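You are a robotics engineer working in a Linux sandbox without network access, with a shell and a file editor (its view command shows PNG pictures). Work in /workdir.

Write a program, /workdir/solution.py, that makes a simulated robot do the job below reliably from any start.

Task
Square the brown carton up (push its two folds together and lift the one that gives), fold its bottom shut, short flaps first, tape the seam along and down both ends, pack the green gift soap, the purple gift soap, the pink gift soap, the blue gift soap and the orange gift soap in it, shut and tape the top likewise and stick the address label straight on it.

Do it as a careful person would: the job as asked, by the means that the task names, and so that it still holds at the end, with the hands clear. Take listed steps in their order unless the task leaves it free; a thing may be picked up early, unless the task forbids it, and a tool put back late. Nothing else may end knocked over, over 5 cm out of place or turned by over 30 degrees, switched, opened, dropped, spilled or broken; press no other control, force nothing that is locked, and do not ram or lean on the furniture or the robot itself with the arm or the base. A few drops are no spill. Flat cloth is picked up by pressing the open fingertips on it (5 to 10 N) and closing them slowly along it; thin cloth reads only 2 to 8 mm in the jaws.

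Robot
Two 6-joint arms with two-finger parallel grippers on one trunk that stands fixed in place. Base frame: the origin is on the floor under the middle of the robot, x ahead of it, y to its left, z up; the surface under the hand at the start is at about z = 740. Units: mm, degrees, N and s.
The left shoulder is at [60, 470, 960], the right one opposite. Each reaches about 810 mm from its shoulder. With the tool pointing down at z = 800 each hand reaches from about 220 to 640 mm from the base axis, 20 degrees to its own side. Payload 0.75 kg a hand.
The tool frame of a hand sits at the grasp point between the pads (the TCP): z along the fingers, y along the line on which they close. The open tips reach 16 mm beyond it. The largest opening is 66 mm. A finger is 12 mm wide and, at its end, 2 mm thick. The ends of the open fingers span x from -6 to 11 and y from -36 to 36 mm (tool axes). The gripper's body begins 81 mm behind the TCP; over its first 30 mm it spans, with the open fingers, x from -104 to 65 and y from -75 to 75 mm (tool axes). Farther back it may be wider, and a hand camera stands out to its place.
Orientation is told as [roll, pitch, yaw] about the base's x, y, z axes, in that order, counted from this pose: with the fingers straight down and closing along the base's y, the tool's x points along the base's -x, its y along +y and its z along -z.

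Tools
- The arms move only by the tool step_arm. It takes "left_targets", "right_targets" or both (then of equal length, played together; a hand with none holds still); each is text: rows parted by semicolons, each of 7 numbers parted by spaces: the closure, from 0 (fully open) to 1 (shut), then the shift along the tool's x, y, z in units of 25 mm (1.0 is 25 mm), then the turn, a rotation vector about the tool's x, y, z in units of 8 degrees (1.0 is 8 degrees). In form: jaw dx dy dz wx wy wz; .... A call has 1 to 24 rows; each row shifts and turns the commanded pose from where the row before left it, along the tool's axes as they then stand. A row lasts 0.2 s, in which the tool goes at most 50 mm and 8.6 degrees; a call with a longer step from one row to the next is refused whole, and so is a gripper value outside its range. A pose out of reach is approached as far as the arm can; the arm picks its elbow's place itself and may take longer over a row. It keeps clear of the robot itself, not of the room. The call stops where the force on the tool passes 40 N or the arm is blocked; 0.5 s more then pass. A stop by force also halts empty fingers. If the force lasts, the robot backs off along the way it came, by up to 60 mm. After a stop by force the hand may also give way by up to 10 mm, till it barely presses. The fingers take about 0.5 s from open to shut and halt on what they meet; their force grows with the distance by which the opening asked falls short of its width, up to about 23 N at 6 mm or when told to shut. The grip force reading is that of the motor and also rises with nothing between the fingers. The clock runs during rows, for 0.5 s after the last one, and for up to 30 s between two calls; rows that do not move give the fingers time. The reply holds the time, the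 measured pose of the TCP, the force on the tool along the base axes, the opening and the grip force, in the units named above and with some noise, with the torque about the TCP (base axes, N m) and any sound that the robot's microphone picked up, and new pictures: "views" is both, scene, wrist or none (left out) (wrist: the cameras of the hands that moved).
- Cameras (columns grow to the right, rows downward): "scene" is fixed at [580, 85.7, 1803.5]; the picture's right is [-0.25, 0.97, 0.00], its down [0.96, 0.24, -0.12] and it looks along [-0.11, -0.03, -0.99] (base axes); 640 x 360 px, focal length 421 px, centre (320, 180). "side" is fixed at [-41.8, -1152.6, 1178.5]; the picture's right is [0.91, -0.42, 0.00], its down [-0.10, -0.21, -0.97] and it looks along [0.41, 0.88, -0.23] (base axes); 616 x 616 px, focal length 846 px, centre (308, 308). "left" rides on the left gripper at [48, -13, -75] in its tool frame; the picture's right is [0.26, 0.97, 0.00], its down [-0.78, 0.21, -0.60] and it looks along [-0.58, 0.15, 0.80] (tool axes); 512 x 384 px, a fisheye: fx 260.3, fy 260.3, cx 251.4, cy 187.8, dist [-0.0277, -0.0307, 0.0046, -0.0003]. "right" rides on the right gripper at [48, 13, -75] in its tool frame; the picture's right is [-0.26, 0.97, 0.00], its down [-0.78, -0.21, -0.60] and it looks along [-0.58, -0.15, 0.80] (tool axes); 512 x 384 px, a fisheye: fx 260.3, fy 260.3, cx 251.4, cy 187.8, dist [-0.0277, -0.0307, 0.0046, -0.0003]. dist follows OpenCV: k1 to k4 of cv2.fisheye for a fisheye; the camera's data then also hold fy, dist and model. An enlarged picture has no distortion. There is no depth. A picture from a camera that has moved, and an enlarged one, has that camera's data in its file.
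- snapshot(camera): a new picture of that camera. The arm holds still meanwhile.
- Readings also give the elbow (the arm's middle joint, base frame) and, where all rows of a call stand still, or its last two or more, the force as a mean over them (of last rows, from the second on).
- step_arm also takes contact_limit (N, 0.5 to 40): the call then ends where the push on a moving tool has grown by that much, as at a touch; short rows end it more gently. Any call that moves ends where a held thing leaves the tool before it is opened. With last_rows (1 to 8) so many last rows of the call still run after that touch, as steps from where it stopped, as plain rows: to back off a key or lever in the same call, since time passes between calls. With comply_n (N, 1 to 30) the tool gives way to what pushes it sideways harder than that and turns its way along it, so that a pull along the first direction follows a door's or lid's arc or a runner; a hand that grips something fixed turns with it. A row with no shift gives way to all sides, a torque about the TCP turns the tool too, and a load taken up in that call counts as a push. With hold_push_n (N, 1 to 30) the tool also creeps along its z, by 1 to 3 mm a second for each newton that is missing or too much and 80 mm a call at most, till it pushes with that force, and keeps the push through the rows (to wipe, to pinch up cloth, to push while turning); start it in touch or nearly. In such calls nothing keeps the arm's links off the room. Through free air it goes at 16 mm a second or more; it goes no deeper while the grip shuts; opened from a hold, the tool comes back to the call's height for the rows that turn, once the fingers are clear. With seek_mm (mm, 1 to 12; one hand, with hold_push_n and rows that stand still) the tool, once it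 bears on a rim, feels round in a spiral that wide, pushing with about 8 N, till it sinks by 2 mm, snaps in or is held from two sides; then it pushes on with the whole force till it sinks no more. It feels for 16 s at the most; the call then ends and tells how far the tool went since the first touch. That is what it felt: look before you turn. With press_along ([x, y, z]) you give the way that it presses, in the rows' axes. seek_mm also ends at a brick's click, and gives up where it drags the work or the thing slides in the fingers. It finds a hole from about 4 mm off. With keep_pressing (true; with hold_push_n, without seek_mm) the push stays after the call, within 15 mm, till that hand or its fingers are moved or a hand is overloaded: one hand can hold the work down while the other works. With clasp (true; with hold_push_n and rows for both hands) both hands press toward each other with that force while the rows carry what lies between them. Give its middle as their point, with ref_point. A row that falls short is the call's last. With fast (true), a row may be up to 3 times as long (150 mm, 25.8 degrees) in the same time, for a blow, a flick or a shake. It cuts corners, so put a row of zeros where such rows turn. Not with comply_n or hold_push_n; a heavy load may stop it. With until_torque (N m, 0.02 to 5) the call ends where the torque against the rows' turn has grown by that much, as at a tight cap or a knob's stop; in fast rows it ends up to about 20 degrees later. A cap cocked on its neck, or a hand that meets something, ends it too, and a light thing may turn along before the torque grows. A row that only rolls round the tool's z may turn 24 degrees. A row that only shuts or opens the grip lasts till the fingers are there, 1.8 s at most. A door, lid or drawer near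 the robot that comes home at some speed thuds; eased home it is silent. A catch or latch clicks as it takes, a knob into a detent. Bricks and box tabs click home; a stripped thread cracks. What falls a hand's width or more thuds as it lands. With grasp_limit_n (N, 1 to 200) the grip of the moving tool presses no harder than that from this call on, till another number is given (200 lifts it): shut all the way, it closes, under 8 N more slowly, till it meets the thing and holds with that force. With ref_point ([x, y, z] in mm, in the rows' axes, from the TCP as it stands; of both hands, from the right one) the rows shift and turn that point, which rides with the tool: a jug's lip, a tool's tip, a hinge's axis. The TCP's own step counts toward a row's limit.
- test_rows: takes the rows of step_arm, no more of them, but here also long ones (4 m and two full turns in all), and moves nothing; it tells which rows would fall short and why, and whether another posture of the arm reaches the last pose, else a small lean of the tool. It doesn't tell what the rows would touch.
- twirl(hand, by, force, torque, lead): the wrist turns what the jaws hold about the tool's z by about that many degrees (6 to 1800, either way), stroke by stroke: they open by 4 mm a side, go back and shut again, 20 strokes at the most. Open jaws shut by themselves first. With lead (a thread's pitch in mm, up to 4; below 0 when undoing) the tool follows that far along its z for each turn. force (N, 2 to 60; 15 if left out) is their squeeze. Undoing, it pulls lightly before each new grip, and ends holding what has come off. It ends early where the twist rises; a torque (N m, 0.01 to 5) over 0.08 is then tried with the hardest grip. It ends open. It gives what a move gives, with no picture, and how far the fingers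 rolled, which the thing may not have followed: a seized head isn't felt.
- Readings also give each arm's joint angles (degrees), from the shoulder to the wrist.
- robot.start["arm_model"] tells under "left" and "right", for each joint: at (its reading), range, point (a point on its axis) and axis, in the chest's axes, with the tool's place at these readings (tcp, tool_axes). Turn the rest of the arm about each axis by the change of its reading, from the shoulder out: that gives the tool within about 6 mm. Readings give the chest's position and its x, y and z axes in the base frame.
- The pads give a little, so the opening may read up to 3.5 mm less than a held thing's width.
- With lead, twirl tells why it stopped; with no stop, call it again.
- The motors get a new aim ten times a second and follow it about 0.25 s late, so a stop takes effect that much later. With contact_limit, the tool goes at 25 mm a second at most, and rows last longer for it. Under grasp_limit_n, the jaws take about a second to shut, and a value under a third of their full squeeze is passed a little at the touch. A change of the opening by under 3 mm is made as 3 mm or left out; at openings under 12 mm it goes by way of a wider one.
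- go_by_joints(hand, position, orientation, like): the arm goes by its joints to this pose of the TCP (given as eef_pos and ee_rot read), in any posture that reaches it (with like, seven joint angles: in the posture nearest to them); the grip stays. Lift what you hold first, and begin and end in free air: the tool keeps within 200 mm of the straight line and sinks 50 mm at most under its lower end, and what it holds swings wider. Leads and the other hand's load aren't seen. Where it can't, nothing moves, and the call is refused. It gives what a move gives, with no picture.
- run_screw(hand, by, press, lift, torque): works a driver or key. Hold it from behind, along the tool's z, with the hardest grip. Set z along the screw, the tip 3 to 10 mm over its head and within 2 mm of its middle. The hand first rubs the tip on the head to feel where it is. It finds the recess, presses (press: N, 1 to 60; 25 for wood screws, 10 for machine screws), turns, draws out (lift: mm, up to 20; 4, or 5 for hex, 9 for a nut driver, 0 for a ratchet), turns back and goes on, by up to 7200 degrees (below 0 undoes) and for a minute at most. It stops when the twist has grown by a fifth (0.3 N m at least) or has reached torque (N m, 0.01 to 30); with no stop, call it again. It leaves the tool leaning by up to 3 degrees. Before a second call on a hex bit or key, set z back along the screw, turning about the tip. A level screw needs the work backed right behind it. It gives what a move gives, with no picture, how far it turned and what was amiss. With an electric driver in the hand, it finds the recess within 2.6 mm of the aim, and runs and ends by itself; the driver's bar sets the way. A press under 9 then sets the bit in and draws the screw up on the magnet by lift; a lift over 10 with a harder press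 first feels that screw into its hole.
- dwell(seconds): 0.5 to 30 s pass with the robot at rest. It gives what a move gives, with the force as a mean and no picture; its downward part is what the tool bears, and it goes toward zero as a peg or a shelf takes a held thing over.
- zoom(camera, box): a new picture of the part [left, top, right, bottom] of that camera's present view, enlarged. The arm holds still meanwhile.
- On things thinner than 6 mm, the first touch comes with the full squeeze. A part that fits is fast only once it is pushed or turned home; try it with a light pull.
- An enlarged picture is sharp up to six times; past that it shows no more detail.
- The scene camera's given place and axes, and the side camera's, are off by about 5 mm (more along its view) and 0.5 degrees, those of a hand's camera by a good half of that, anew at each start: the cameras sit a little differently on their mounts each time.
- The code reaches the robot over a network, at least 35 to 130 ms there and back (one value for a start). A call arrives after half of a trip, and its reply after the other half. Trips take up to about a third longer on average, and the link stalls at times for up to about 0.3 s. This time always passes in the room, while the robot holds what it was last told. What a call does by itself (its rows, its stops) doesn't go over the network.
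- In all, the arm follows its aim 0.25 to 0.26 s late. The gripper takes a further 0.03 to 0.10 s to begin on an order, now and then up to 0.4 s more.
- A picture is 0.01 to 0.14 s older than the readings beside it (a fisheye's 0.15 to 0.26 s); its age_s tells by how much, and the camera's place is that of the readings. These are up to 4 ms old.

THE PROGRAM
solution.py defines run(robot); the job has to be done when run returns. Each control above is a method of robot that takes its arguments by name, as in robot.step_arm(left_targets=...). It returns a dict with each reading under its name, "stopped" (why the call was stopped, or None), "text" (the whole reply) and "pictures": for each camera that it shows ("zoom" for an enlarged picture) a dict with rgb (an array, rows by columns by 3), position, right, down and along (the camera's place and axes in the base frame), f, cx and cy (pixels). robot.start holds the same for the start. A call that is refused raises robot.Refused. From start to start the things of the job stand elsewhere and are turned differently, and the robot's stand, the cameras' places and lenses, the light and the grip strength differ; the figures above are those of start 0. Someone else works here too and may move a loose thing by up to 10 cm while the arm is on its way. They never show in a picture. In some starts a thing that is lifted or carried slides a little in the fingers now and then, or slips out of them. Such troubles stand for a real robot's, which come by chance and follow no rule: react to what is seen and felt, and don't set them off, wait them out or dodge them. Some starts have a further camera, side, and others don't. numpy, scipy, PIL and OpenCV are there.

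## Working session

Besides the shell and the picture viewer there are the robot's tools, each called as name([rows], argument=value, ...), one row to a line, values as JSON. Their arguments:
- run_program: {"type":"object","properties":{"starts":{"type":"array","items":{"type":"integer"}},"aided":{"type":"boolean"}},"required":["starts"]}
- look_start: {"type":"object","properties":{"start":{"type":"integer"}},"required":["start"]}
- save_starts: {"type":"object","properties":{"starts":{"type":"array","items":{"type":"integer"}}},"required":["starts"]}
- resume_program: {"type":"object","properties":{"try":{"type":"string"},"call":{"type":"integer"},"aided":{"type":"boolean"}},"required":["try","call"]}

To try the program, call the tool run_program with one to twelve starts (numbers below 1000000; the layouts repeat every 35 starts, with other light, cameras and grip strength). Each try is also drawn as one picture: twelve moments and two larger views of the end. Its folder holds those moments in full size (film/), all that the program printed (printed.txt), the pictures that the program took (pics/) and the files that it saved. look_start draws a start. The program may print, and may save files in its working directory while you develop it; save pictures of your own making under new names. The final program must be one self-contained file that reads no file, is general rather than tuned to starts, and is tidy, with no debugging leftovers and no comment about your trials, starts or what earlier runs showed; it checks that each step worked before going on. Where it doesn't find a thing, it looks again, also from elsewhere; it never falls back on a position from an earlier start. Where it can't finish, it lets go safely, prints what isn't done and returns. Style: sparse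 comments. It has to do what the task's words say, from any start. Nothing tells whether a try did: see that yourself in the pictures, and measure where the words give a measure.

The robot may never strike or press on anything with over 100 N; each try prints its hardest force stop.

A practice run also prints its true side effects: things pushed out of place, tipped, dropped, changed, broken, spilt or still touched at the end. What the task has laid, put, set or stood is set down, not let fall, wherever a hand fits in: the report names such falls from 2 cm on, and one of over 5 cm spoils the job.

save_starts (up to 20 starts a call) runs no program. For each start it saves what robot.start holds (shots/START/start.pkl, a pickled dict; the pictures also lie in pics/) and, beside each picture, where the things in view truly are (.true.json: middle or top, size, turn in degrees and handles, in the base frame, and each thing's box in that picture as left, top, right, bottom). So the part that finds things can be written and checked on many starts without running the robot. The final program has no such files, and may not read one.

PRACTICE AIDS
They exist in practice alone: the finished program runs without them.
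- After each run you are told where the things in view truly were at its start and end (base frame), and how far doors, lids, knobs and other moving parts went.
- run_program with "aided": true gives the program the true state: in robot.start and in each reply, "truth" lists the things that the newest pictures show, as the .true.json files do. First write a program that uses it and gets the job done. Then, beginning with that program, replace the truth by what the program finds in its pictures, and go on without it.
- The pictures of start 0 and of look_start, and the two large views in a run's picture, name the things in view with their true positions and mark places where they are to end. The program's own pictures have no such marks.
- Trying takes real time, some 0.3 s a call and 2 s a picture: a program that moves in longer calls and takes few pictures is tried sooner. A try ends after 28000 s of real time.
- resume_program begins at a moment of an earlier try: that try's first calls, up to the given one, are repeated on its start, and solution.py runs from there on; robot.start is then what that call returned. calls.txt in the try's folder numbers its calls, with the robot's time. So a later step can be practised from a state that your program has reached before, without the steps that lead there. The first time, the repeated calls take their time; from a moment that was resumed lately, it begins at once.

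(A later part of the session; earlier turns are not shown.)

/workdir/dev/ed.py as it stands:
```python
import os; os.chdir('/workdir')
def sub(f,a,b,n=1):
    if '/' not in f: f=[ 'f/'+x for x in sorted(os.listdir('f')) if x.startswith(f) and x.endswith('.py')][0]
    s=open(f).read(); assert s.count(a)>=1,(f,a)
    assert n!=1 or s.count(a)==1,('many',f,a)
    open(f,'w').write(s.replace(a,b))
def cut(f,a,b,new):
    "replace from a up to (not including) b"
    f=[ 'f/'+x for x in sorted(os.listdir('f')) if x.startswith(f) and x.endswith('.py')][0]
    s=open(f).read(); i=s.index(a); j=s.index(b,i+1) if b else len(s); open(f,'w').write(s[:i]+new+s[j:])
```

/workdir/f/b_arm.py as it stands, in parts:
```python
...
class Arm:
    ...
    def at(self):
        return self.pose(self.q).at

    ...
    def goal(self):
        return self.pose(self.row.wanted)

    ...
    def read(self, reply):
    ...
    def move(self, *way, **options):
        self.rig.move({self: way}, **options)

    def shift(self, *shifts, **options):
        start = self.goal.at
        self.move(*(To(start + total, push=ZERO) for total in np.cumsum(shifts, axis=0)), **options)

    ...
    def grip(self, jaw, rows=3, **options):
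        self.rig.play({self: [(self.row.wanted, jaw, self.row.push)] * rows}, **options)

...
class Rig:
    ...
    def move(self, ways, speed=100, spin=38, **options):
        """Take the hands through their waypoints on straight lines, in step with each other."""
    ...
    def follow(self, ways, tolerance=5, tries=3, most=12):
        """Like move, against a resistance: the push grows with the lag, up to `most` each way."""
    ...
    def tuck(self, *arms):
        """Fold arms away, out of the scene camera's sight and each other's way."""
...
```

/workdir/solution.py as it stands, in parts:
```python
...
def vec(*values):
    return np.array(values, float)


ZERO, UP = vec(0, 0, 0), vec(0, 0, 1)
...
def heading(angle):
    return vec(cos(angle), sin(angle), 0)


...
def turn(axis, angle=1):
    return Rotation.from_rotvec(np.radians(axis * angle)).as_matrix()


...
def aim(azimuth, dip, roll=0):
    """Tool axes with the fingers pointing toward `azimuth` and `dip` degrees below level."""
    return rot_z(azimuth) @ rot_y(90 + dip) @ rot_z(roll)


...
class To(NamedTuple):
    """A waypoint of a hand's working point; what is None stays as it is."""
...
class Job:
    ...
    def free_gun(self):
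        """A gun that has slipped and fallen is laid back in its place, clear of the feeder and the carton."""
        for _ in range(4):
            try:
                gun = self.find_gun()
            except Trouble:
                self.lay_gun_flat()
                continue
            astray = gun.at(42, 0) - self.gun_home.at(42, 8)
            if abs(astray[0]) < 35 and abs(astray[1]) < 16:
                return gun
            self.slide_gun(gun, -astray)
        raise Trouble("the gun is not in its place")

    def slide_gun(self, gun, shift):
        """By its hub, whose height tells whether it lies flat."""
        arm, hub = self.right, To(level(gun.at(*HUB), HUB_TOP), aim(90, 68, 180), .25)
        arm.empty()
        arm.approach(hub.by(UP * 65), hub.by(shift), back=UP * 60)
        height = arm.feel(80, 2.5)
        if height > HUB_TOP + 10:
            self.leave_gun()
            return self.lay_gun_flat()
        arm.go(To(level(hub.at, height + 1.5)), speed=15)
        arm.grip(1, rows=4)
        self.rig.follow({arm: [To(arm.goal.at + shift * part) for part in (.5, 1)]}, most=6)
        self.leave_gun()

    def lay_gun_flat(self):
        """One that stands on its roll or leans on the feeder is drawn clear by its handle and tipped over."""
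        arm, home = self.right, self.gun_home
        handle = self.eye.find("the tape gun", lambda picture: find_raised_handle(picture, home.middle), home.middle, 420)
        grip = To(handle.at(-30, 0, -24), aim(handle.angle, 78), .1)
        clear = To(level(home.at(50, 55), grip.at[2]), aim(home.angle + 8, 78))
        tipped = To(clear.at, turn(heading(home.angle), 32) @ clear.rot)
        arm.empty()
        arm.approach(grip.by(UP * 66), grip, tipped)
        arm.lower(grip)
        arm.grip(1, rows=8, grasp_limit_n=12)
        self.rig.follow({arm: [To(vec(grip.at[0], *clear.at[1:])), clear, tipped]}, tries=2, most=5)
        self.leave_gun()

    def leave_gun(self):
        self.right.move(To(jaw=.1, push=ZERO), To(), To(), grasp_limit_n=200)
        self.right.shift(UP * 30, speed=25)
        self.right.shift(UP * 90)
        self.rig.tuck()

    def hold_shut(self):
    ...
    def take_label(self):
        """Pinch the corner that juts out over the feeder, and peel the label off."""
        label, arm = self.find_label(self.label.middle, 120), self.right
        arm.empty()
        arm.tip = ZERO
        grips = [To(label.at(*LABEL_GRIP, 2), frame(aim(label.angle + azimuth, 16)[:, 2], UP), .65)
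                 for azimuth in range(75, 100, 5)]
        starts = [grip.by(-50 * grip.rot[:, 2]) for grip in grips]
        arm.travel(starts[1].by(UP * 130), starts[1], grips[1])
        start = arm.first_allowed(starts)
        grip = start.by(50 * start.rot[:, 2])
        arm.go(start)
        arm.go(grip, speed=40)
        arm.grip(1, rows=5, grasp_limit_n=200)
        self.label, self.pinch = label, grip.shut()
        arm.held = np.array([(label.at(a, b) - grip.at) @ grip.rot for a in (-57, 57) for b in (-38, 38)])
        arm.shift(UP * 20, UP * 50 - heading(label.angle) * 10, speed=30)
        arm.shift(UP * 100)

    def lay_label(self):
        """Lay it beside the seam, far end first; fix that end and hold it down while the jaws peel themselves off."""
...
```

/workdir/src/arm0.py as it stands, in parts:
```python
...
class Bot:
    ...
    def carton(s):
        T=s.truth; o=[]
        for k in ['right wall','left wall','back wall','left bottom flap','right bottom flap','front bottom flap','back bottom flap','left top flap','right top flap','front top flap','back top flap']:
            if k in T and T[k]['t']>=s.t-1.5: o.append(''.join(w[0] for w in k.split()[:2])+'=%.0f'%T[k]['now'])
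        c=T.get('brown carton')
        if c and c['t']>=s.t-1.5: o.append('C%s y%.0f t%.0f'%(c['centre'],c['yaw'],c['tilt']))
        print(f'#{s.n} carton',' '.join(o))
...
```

View /workdir/runs/160_start205/film.png

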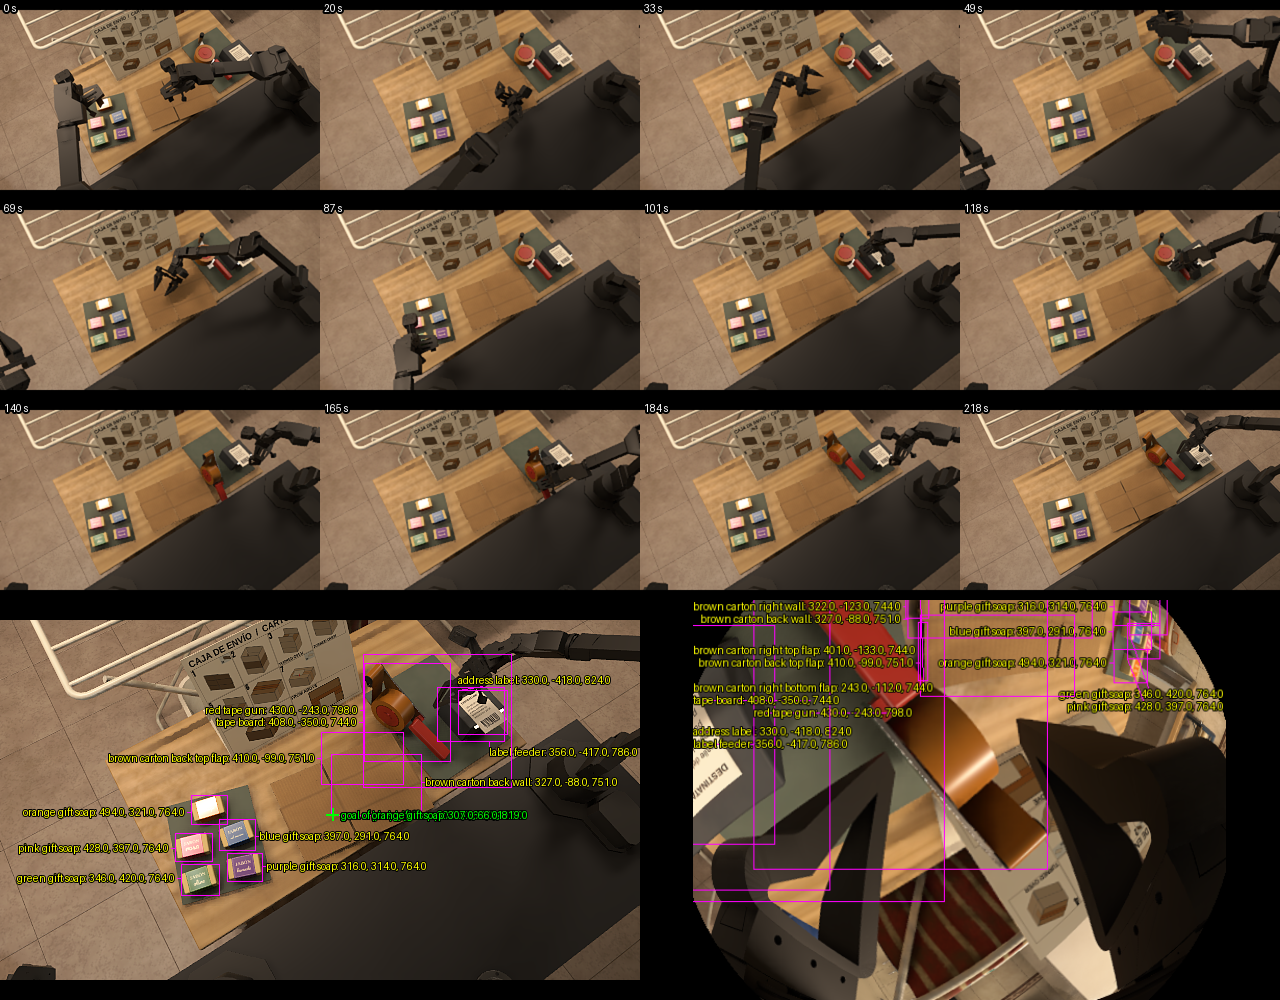

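```bash
cd /workdir/dev; python3 - <<'E'
from ed import *
sub('g','aim(home.angle + 8, 78)','aim(home.angle + 12, 78)')
sub('g','tipped = To(clear.at, turn(heading(home.angle), 32) @ clear.rot)','tipped = To(clear.at + UP * 30, turn(heading(home.angle), 34) @ clear.rot)')
sub('g','''        self.rig.follow({arm: [To(arm.goal.at + shift * part) for part in (.5, 1)]}, most=6)
        self.leave_gun()''','''        self.draw_gun(*(To(arm.goal.at + shift * part) for part in (.5, 1)))''')
sub('g','''        arm.grip(1, rows=8, grasp_limit_n=12)
        self.rig.follow({arm: [To(vec(grip.at[0], *clear.at[1:])), clear, tipped]}, tries=2, most=5)
        self.leave_gun()

    def leave_gun(self):
        self.right.move(To(jaw=.1, push=ZERO), To(), To(), grasp_limit_n=200)
        self.right.shift(UP * 30, speed=25)
        self.right.shift(UP * 90)
        self.rig.tuck()
''','''        arm.grip(1, rows=8, grasp_limit_n=14)
        self.draw_gun(To(vec(grip.at[0], *clear.at[1:])), clear, tipped)

    def draw_gun(self, *way):
        arm = self.right
        with suppress(Trouble):
            self.rig.follow({arm: way}, most=6)
        arm.move(To(jaw=.1, push=ZERO), To(), To(), grasp_limit_n=200)
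        arm.shift(UP * 30, speed=25)
        arm.shift(UP * 90)
        self.rig.tuck()
''')
sub('g','''            self.leave_gun()
            return self.lay_gun_flat()''','''            arm.shift(UP * 100)
            self.rig.tuck()
            return self.lay_gun_flat()''')
sub('g','''clear of the feeder and the carton."""
        for _ in range(4):''','''clear of the feeder and the carton."""
        for _ in range(5):''')
E
cd /workdir; cat f/*.py dev/pdrop.py > solution.py; python3 -c "import ast;ast.parse(open('solution.py').read())"; sed -n '/^class Rig/,/def follow/p' f/b_arm.py
```

```text
class Rig:
    """Both arms, and the room that they have to keep clear of."""

    def __init__(self, robot):
        self.robot, self.sounds = robot, []
        self.left, self.right = self.arms = Arm(self, "left"), Arm(self, "right")
        self.card, self.carton = Thing(vec(540, 0, TABLE), 0), None

    def floor(self, points):
        """How high a travelling hand must stay over these places."""
        floor = np.clip(TABLE + 1.6 * (self.card.ahead(points) + 40), CLUTTER_TOP, 1040)
        if self.carton is not None:
            floor = np.maximum(floor, self.carton.roof(points))
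        return floor

    def call(self, tool, **options):
        try:
            reply = getattr(self.robot, tool)(**options)
        except self.robot.Refused as refusal:
            raise Trouble(f"{tool} was refused: {refusal}") from None
        for line in reply["text"].splitlines():
            if line.startswith("heard:"):
                self.sounds += line[6:].replace(",", " ").split()
        for arm in self.arms if "left_eef_pos" in reply else ():
            arm.read(reply)
            if reply["stopped"]:
                arm.rest(arm.row.jaw)
        if reply["stopped"]:
            raise Trouble(reply["stopped"])
        return reply

    def play(self, paths, **options):
        """A row that falls short ends its call for both hands, so the rows after it are sent again."""
        paths = {arm: arm.rows(steps) for arm, steps in paths.items()}
        done, count = 0, max(map(len, paths.values()))
        while done < count:
            parts = {arm: (rows + rows[-1:] * count)[done:min(done + 24, count)] for arm, rows in paths.items()}
            targets = {arm.name + "_targets": arm.spell(rows) for arm, rows in parts.items()}
            for arm, rows in parts.items():
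                arm.row = rows[-1]
            short = re.search(r"the arm can: row (\d+)", self.call("step_arm", views="none", **targets, **options)["text"])
            done += int(short[1]) if short else 24
            for arm, rows in parts.items() if short else ():
                arm.row, arm.synced = rows[int(short[1]) - 1], False

    def move(self, ways, speed=100, spin=38, **options):
        """Take the hands through their waypoints on straight lines, in step with each other."""
        now, poses = {arm: arm.goal for arm in ways}, {arm: [] for arm in ways}
        for stage in zip_longest(*ways.values(), fillvalue=To()):
            legs = {arm: (now[arm], now[arm].then(way)) for arm, way in zip(ways, stage)}
            count = int(np.ceil(max(max(5 * norm(b.at - a.at) / speed, 5 * norm(turn_between(a.rot, b.rot)) / spin,
                                        norm(b.push - a.push) / 3, 1) for a, b in legs.values())))
            for arm, (start, end) in legs.items():
                poses[arm] += [start.toward(end, (i + 1) / count) for i in range(count)]
                now[arm] = end
        self.play({arm: [(q, pose.jaw, pose.push) for q, pose in zip(arm.track(path, arm.row.wanted), path)]
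                   for arm, path in poses.items()}, **options)

    def trim(self, *arms):
        """Work off what is left of the hands' lag in free air."""
        for _ in range(2):
            arms = [arm for arm in arms if norm(arm.lag) > 1]
            for arm in arms:
                error, slack = arm.row.wanted - arm.q, arm.row.slack
                off = np.abs(error) > .05
                arm.bias = np.clip(arm.bias + .7 * error * off * (np.abs(slack) > .99), -.35, .35)
                arm.row = arm.row._replace(slack=np.where(off, np.sign(error), slack))
            if arms:
                self.move({arm: [To()] * 2 for arm in arms})

    def follow(self, ways, tolerance=5, tries=3, most=12):
```

run_program(starts=[202,205,207], aided=true)

```text
start 202: the program ran to its end; ended at 487 s after 350 calls; force stops 1, the hardest at 40 N; side effects: tape gun is still touched; picture: runs/161_start202/film.png
truly, at the start (base frame, mm): brown carton middle [356.0, -56.0, 742.0], turned -88.0 degrees; green gift soap middle [308.0, 305.0, 764.0], turned -93.0 degrees; brown carton inside top [317.0, -57.0, 818.0], turned -88.0 degrees; purple gift soap middle [296.0, 196.0, 764.0], turned -100.0 degrees; pink gift soap middle [393.0, 296.0, 764.0], turned -98.0 degrees; blue gift soap middle [380.0, 186.0, 764.0], turned -91.0 degrees; orange gift soap middle [471.0, 231.0, 764.0], turned -94.0 degrees; address label middle [335.0, -521.0, 824.0], turned -90.0 degrees; brown carton back wall middle [361.0, -205.0, 751.0], turned to 178.0 degrees (shut 90.0, open 0.0); brown carton left wall middle [355.0, -21.0, 748.0], turned to 2.0 degrees (shut 90.0, open 0.0); brown carton front bottom flap middle [273.0, -58.0, 742.0], turned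 to 0.0 degrees (shut 90.0, open 0.0); brown carton left bottom flap middle [275.0, -23.0, 748.0], turned to 0.0 degrees (shut 90.0, open 0.0); brown carton back bottom flap middle [278.0, -208.0, 751.0], turned to 0.0 degrees (shut 90.0, open 0.0); soap board middle [386.0, 241.0, 744.0], turned -96.0 degrees; brown carton front top flap middle [440.0, -53.0, 742.0], turned to 0.0 degrees (shut 90.0, open 0.0); brown carton left top flap middle [435.0, -18.0, 748.0], turned to 0.0 degrees (shut 90.0, open 0.0)
truly, at the end (base frame, mm): brown carton middle [353.0, -44.0, 742.0], turned -88.0 degrees; green gift soap middle [308.0, 305.0, 764.0], turned -93.0 degrees; brown carton inside top [313.0, -46.0, 819.0], turned -88.0 degrees; purple gift soap middle [296.0, 196.0, 764.0], turned -100.0 degrees; pink gift soap middle [393.0, 296.0, 764.0], turned -98.0 degrees; blue gift soap middle [380.0, 186.0, 764.0], turned -91.0 degrees; orange gift soap middle [471.0, 231.0, 764.0], turned -94.0 degrees; address label middle [335.0, -521.0, 824.0], turned -90.0 degrees; red tape gun middle [461.0, -414.0, 955.0], turned -16.0 degrees; label feeder middle [361.0, -521.0, 786.0], turned -90.0 degrees; tape board middle [415.0, -455.0, 744.0], turned -90.0 degrees; brown carton right top flap middle [440.0, -226.0, 744.0], turned to 0.0 degrees (shut 90.0, open 0.0); brown carton right wall middle [360.0, -230.0, 744.0], turned to 2.0 degrees (shut 90.0, open 0.0); brown carton back top flap middle [442.0, -191.0, 751.0], turned to 0.0 degrees (shut 90.0, open 0.0); brown carton back wall middle [359.0, -194.0, 751.0], turned to 178.0 degrees (shut 90.0, open 0.0); brown carton right bottom flap middle [280.0, -232.0, 744.0], turned to 0.0 degrees (shut 90.0, open 0.0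)
truly, parts that move: brown carton back wall turns from 90 (shut) to 0 (open) degrees: 178 at the start, 178 to 178 on the way, 178 at the end; brown carton left wall turns from 90 (shut) to 0 (open) degrees: 2 at the start, 2 to 2 on the way, 2 at the end; brown carton front bottom flap turns from 90 (shut) to 0 (open) degrees: 0 at the start, 0 to 0 on the way, -0 at the end; brown carton left bottom flap turns from 90 (shut) to 0 (open) degrees: 0 at the start, 0 to 0 on the way, 0 at the end; brown carton back bottom flap turns from 90 (shut) to 0 (open) degrees: 0 at the start, 0 to 0 on the way, 0 at the end; brown carton front top flap turns from 90 (shut) to 0 (open) degrees: 0 at the start, 0 to 0 on the way, -0 at the end; brown carton left top flap turns from 90 (shut) to 0 (open) degrees: 0 at the start, 0 to 0 on the way, 0 at the end; brown carton back top flap turns from 90 (shut) to 0 (open) degrees: 0 at the start, 0 to 0 on the way, 0 at the end
gun [-0.  0.] 0
taken
dropped
handle [-79.  12.] 0
handle [-46.  55.] -3
gun [ 4. 30.] -19
felt 805
gun [ 5. 30.] -19
felt 805
gun [-3.  6.] -18
taken
dropped
gun [-52. -10.] -2
felt 823
handle [-55.  -6.] -12
gun [-38.  52.] -15
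felt 805
gun [-0.  2.] -13
taken

start 205: the program ran to its end; ended at 339 s after 227 calls; force stops 1, the hardest at 40 N; side effects: tape gun is still touched; picture: runs/161_start205/film.png
truly, at the start (base frame, mm): brown carton middle [351.0, 55.0, 742.0], turned -100.0 degrees; green gift soap middle [346.0, 420.0, 764.0], turned -103.0 degrees; brown carton inside top [312.0, 62.0, 818.0], turned -100.0 degrees; purple gift soap middle [316.0, 314.0, 764.0], turned -110.0 degrees; pink gift soap middle [428.0, 397.0, 764.0], turned -108.0 degrees; blue gift soap middle [397.0, 291.0, 764.0], turned -101.0 degrees; orange gift soap middle [494.0, 321.0, 764.0], turned -104.0 degrees; address label middle [329.0, -418.0, 824.0], turned -88.0 degrees; brown carton front bottom flap middle [268.0, 70.0, 742.0], turned to 0.0 degrees (shut 90.0, open 0.0); brown carton left bottom flap middle [278.0, 104.0, 748.0], turned to 0.0 degrees (shut 90.0, open 0.0); brown carton left wall middle [357.0, 90.0, 748.0], turned to 2.0 degrees (shut 90.0, open 0.0); brown carton back bottom flap middle [242.0, -78.0, 751.0], turned to 0.0 degrees (shut 90.0, open 0.0); brown carton back wall middle [325.0, -92.0, 751.0], turned to 178.0 degrees (shut 90.0, open 0.0); brown carton front top flap middle [433.0, 41.0, 742.0], turned to 0.0 degrees (shut 90.0, open 0.0); brown carton left top flap middle [436.0, 76.0, 748.0], turned to 0.0 degrees (shut 90.0, open 0.0); brown carton back top flap middle [408.0, -107.0, 751.0], turned to 0.0 degrees (shut 90.0, open 0.0)
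truly, at the end (base frame, mm): brown carton middle [346.0, 60.0, 742.0], turned -97.0 degrees; green gift soap middle [346.0, 420.0, 764.0], turned -103.0 degrees; brown carton inside top [307.0, 65.0, 818.0], turned -97.0 degrees; purple gift soap middle [316.0, 314.0, 764.0], turned -110.0 degrees; pink gift soap middle [428.0, 397.0, 764.0], turned -108.0 degrees; blue gift soap middle [397.0, 291.0, 764.0], turned -101.0 degrees; orange gift soap middle [494.0, 321.0, 764.0], turned -104.0 degrees; address label middle [330.0, -418.0, 824.0], turned -88.0 degrees; red tape gun middle [454.0, -302.0, 951.0], turned -12.0 degrees; label feeder middle [356.0, -417.0, 786.0], turned -88.0 degrees; tape board middle [408.0, -350.0, 744.0], turned -88.0 degrees; brown carton right top flap middle [403.0, -134.0, 744.0], turned to -0.0 degrees (shut 90.0, open 0.0); brown carton back top flap middle [411.0, -99.0, 751.0], turned to 0.0 degrees (shut 90.0, open 0.0); brown carton back wall middle [328.0, -89.0, 751.0], turned to 178.0 degrees (shut 90.0, open 0.0); brown carton right bottom flap middle [244.0, -114.0, 744.0], turned to -0.0 degrees (shut 90.0, open 0.0); brown carton back bottom flap middle [244.0, -79.0, 751.0], turned to 0.0 degrees (shut 90.0, open 0.0)
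truly, parts that move: brown carton front bottom flap turns from 90 (shut) to 0 (open) degrees: 0 at the start, 0 to 0 on the way, 0 at the end; brown carton left bottom flap turns from 90 (shut) to 0 (open) degrees: 0 at the start, 0 to 0 on the way, 0 at the end; brown carton left wall turns from 90 (shut) to 0 (open) degrees: 2 at the start, 2 to 2 on the way, 2 at the end; brown carton back bottom flap turns from 90 (shut) to 0 (open) degrees: 0 at the start, 0 to 0 on the way, 0 at the end; brown carton back wall turns from 90 (shut) to 0 (open) degrees: 178 at the start, 178 to 178 on the way, 178 at the end; brown carton front top flap turns from 90 (shut) to 0 (open) degrees: 0 at the start, 0 to 0 on the way, 0 at the end; brown carton left top flap turns from 90 (shut) to 0 (open) degrees: 0 at the start, 0 to 0 on the way, 0 at the end; brown carton back top flap turns from 90 (shut) to 0 (open) degrees: 0 at the start, 0 to 0 on the way, 0 at the end
gun [-0.  0.] 0
taken
dropped
handle [-57.  39.] -5
handle [-31.  54.] -5
Trying again: stopped in row 6 (right hand): the held thing left the tool; the commanded pose is now the measured one
gun [-6. 13.] -16
taken
dropped
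gun [-29.  -9.] -12
felt 808
gun [-3.  3.] -12
taken

start 207: the program ran to its end; ended at 616 s after 399 calls; force stops 0; side effects: none; picture: runs/161_start207/film.png
truly, at the start (base frame, mm): brown carton middle [394.0, 62.0, 742.0], turned -86.0 degrees; green gift soap middle [302.0, 261.0, 764.0], turned -6.0 degrees; brown carton inside top [354.0, 59.0, 818.0], turned -86.0 degrees; purple gift soap middle [411.0, 245.0, 764.0], turned -13.0 degrees; pink gift soap middle [315.0, 345.0, 764.0], turned -11.0 degrees; blue gift soap middle [423.0, 329.0, 764.0], turned -4.0 degrees; orange gift soap middle [382.0, 421.0, 764.0], turned -7.0 degrees; address label middle [319.0, -400.0, 824.0], turned -91.0 degrees; brown carton front bottom flap middle [310.0, 56.0, 742.0], turned to 0.0 degrees (shut 90.0, open 0.0); brown carton left bottom flap middle [311.0, 91.0, 748.0], turned to 0.0 degrees (shut 90.0, open 0.0); brown carton back bottom flap middle [322.0, -94.0, 751.0], turned to 0.0 degrees (shut 90.0, open 0.0); brown carton left wall middle [391.0, 97.0, 748.0], turned to 2.0 degrees (shut 90.0, open 0.0); brown carton back wall middle [405.0, -87.0, 751.0], turned to 178.0 degrees (shut 90.0, open 0.0); soap board middle [369.0, 337.0, 744.0], turned -9.0 degrees; brown carton left top flap middle [471.0, 103.0, 748.0], turned to 0.0 degrees (shut 90.0, open 0.0); brown carton front top flap middle [477.0, 69.0, 742.0], turned to 0.0 degrees (shut 90.0, open 0.0)
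truly, at the end (base frame, mm): brown carton middle [360.0, 105.0, 747.0], turned -90.0 degrees; green gift soap middle [302.0, 261.0, 764.0], turned -6.0 degrees; brown carton inside top [321.0, 102.0, 824.0], turned -90.0 degrees; purple gift soap middle [410.0, 245.0, 764.0], turned -12.0 degrees; pink gift soap middle [315.0, 345.0, 764.0], turned -11.0 degrees; blue gift soap middle [423.0, 329.0, 764.0], turned -4.0 degrees; orange gift soap middle [382.0, 421.0, 764.0], turned -7.0 degrees; address label middle [319.0, -402.0, 824.0], turned -92.0 degrees
truly, parts that move: brown carton front bottom flap turns from 90 (shut) to 0 (open) degrees: 0 at the start, -0.1 to 0.2 on the way, -0.1 at the end; brown carton left bottom flap turns from 90 (shut) to 0 (open) degrees: 0 at the start, 0 to 0.1 on the way, 0 at the end; brown carton back bottom flap turns from 90 (shut) to 0 (open) degrees: 0 at the start, 0 to 0.5 on the way, 0.3 at the end; brown carton left wall turns from 90 (shut) to 0 (open) degrees: 2 at the start, 2 to 2 on the way, 2 at the end; brown carton back wall turns from 90 (shut) to 0 (open) degrees: 178 at the start, 178 to 178 on the way, 178 at the end; brown carton left top flap turns from 90 (shut) to 0 (open) degrees: 0 at the start, 0 to 0 on the way, 0 at the end; brown carton front top flap turns from 90 (shut) to 0 (open) degrees: 0 at the start, 0 to 0.7 on the way, 0.5 at the end; brown carton back top flap turns from 90 (shut) to 0 (open) degrees: -0 at the start, -0.2 to 1.1 on the way, 0.5 at the end
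gun [ 0. -0.] 0
taken
dropped
handle [-54.  80.] -41
handle [-26. 198.] 25
handle [ -6. 104.] 31
handle [ -5. 110.] 32
handle [-14. 118.] 30
Trying again: the gun is not in its place
handle [-13. 119.] 33
handle [ -5. 113.] 31
handle [-2. 92.] 40
handle [ -6. 113.] 35
handle [ -1. 117.] 31
FAIL the gun is not in its place
```

```bash
cd /workdir; cat f/*.py > solution.py; python3 -m pyflakes solution.py 2>/dev/null; python3 -c "import ast;ast.parse(open('solution.py').read())"; mkdir -p bak/162; cp f/*.py solution.py bak/162/; grep -n "find_handle\|tip_gun_over\|leave_gun\|truth" solution.py; wc -l solution.py
```

```text
2050 solution.py
```

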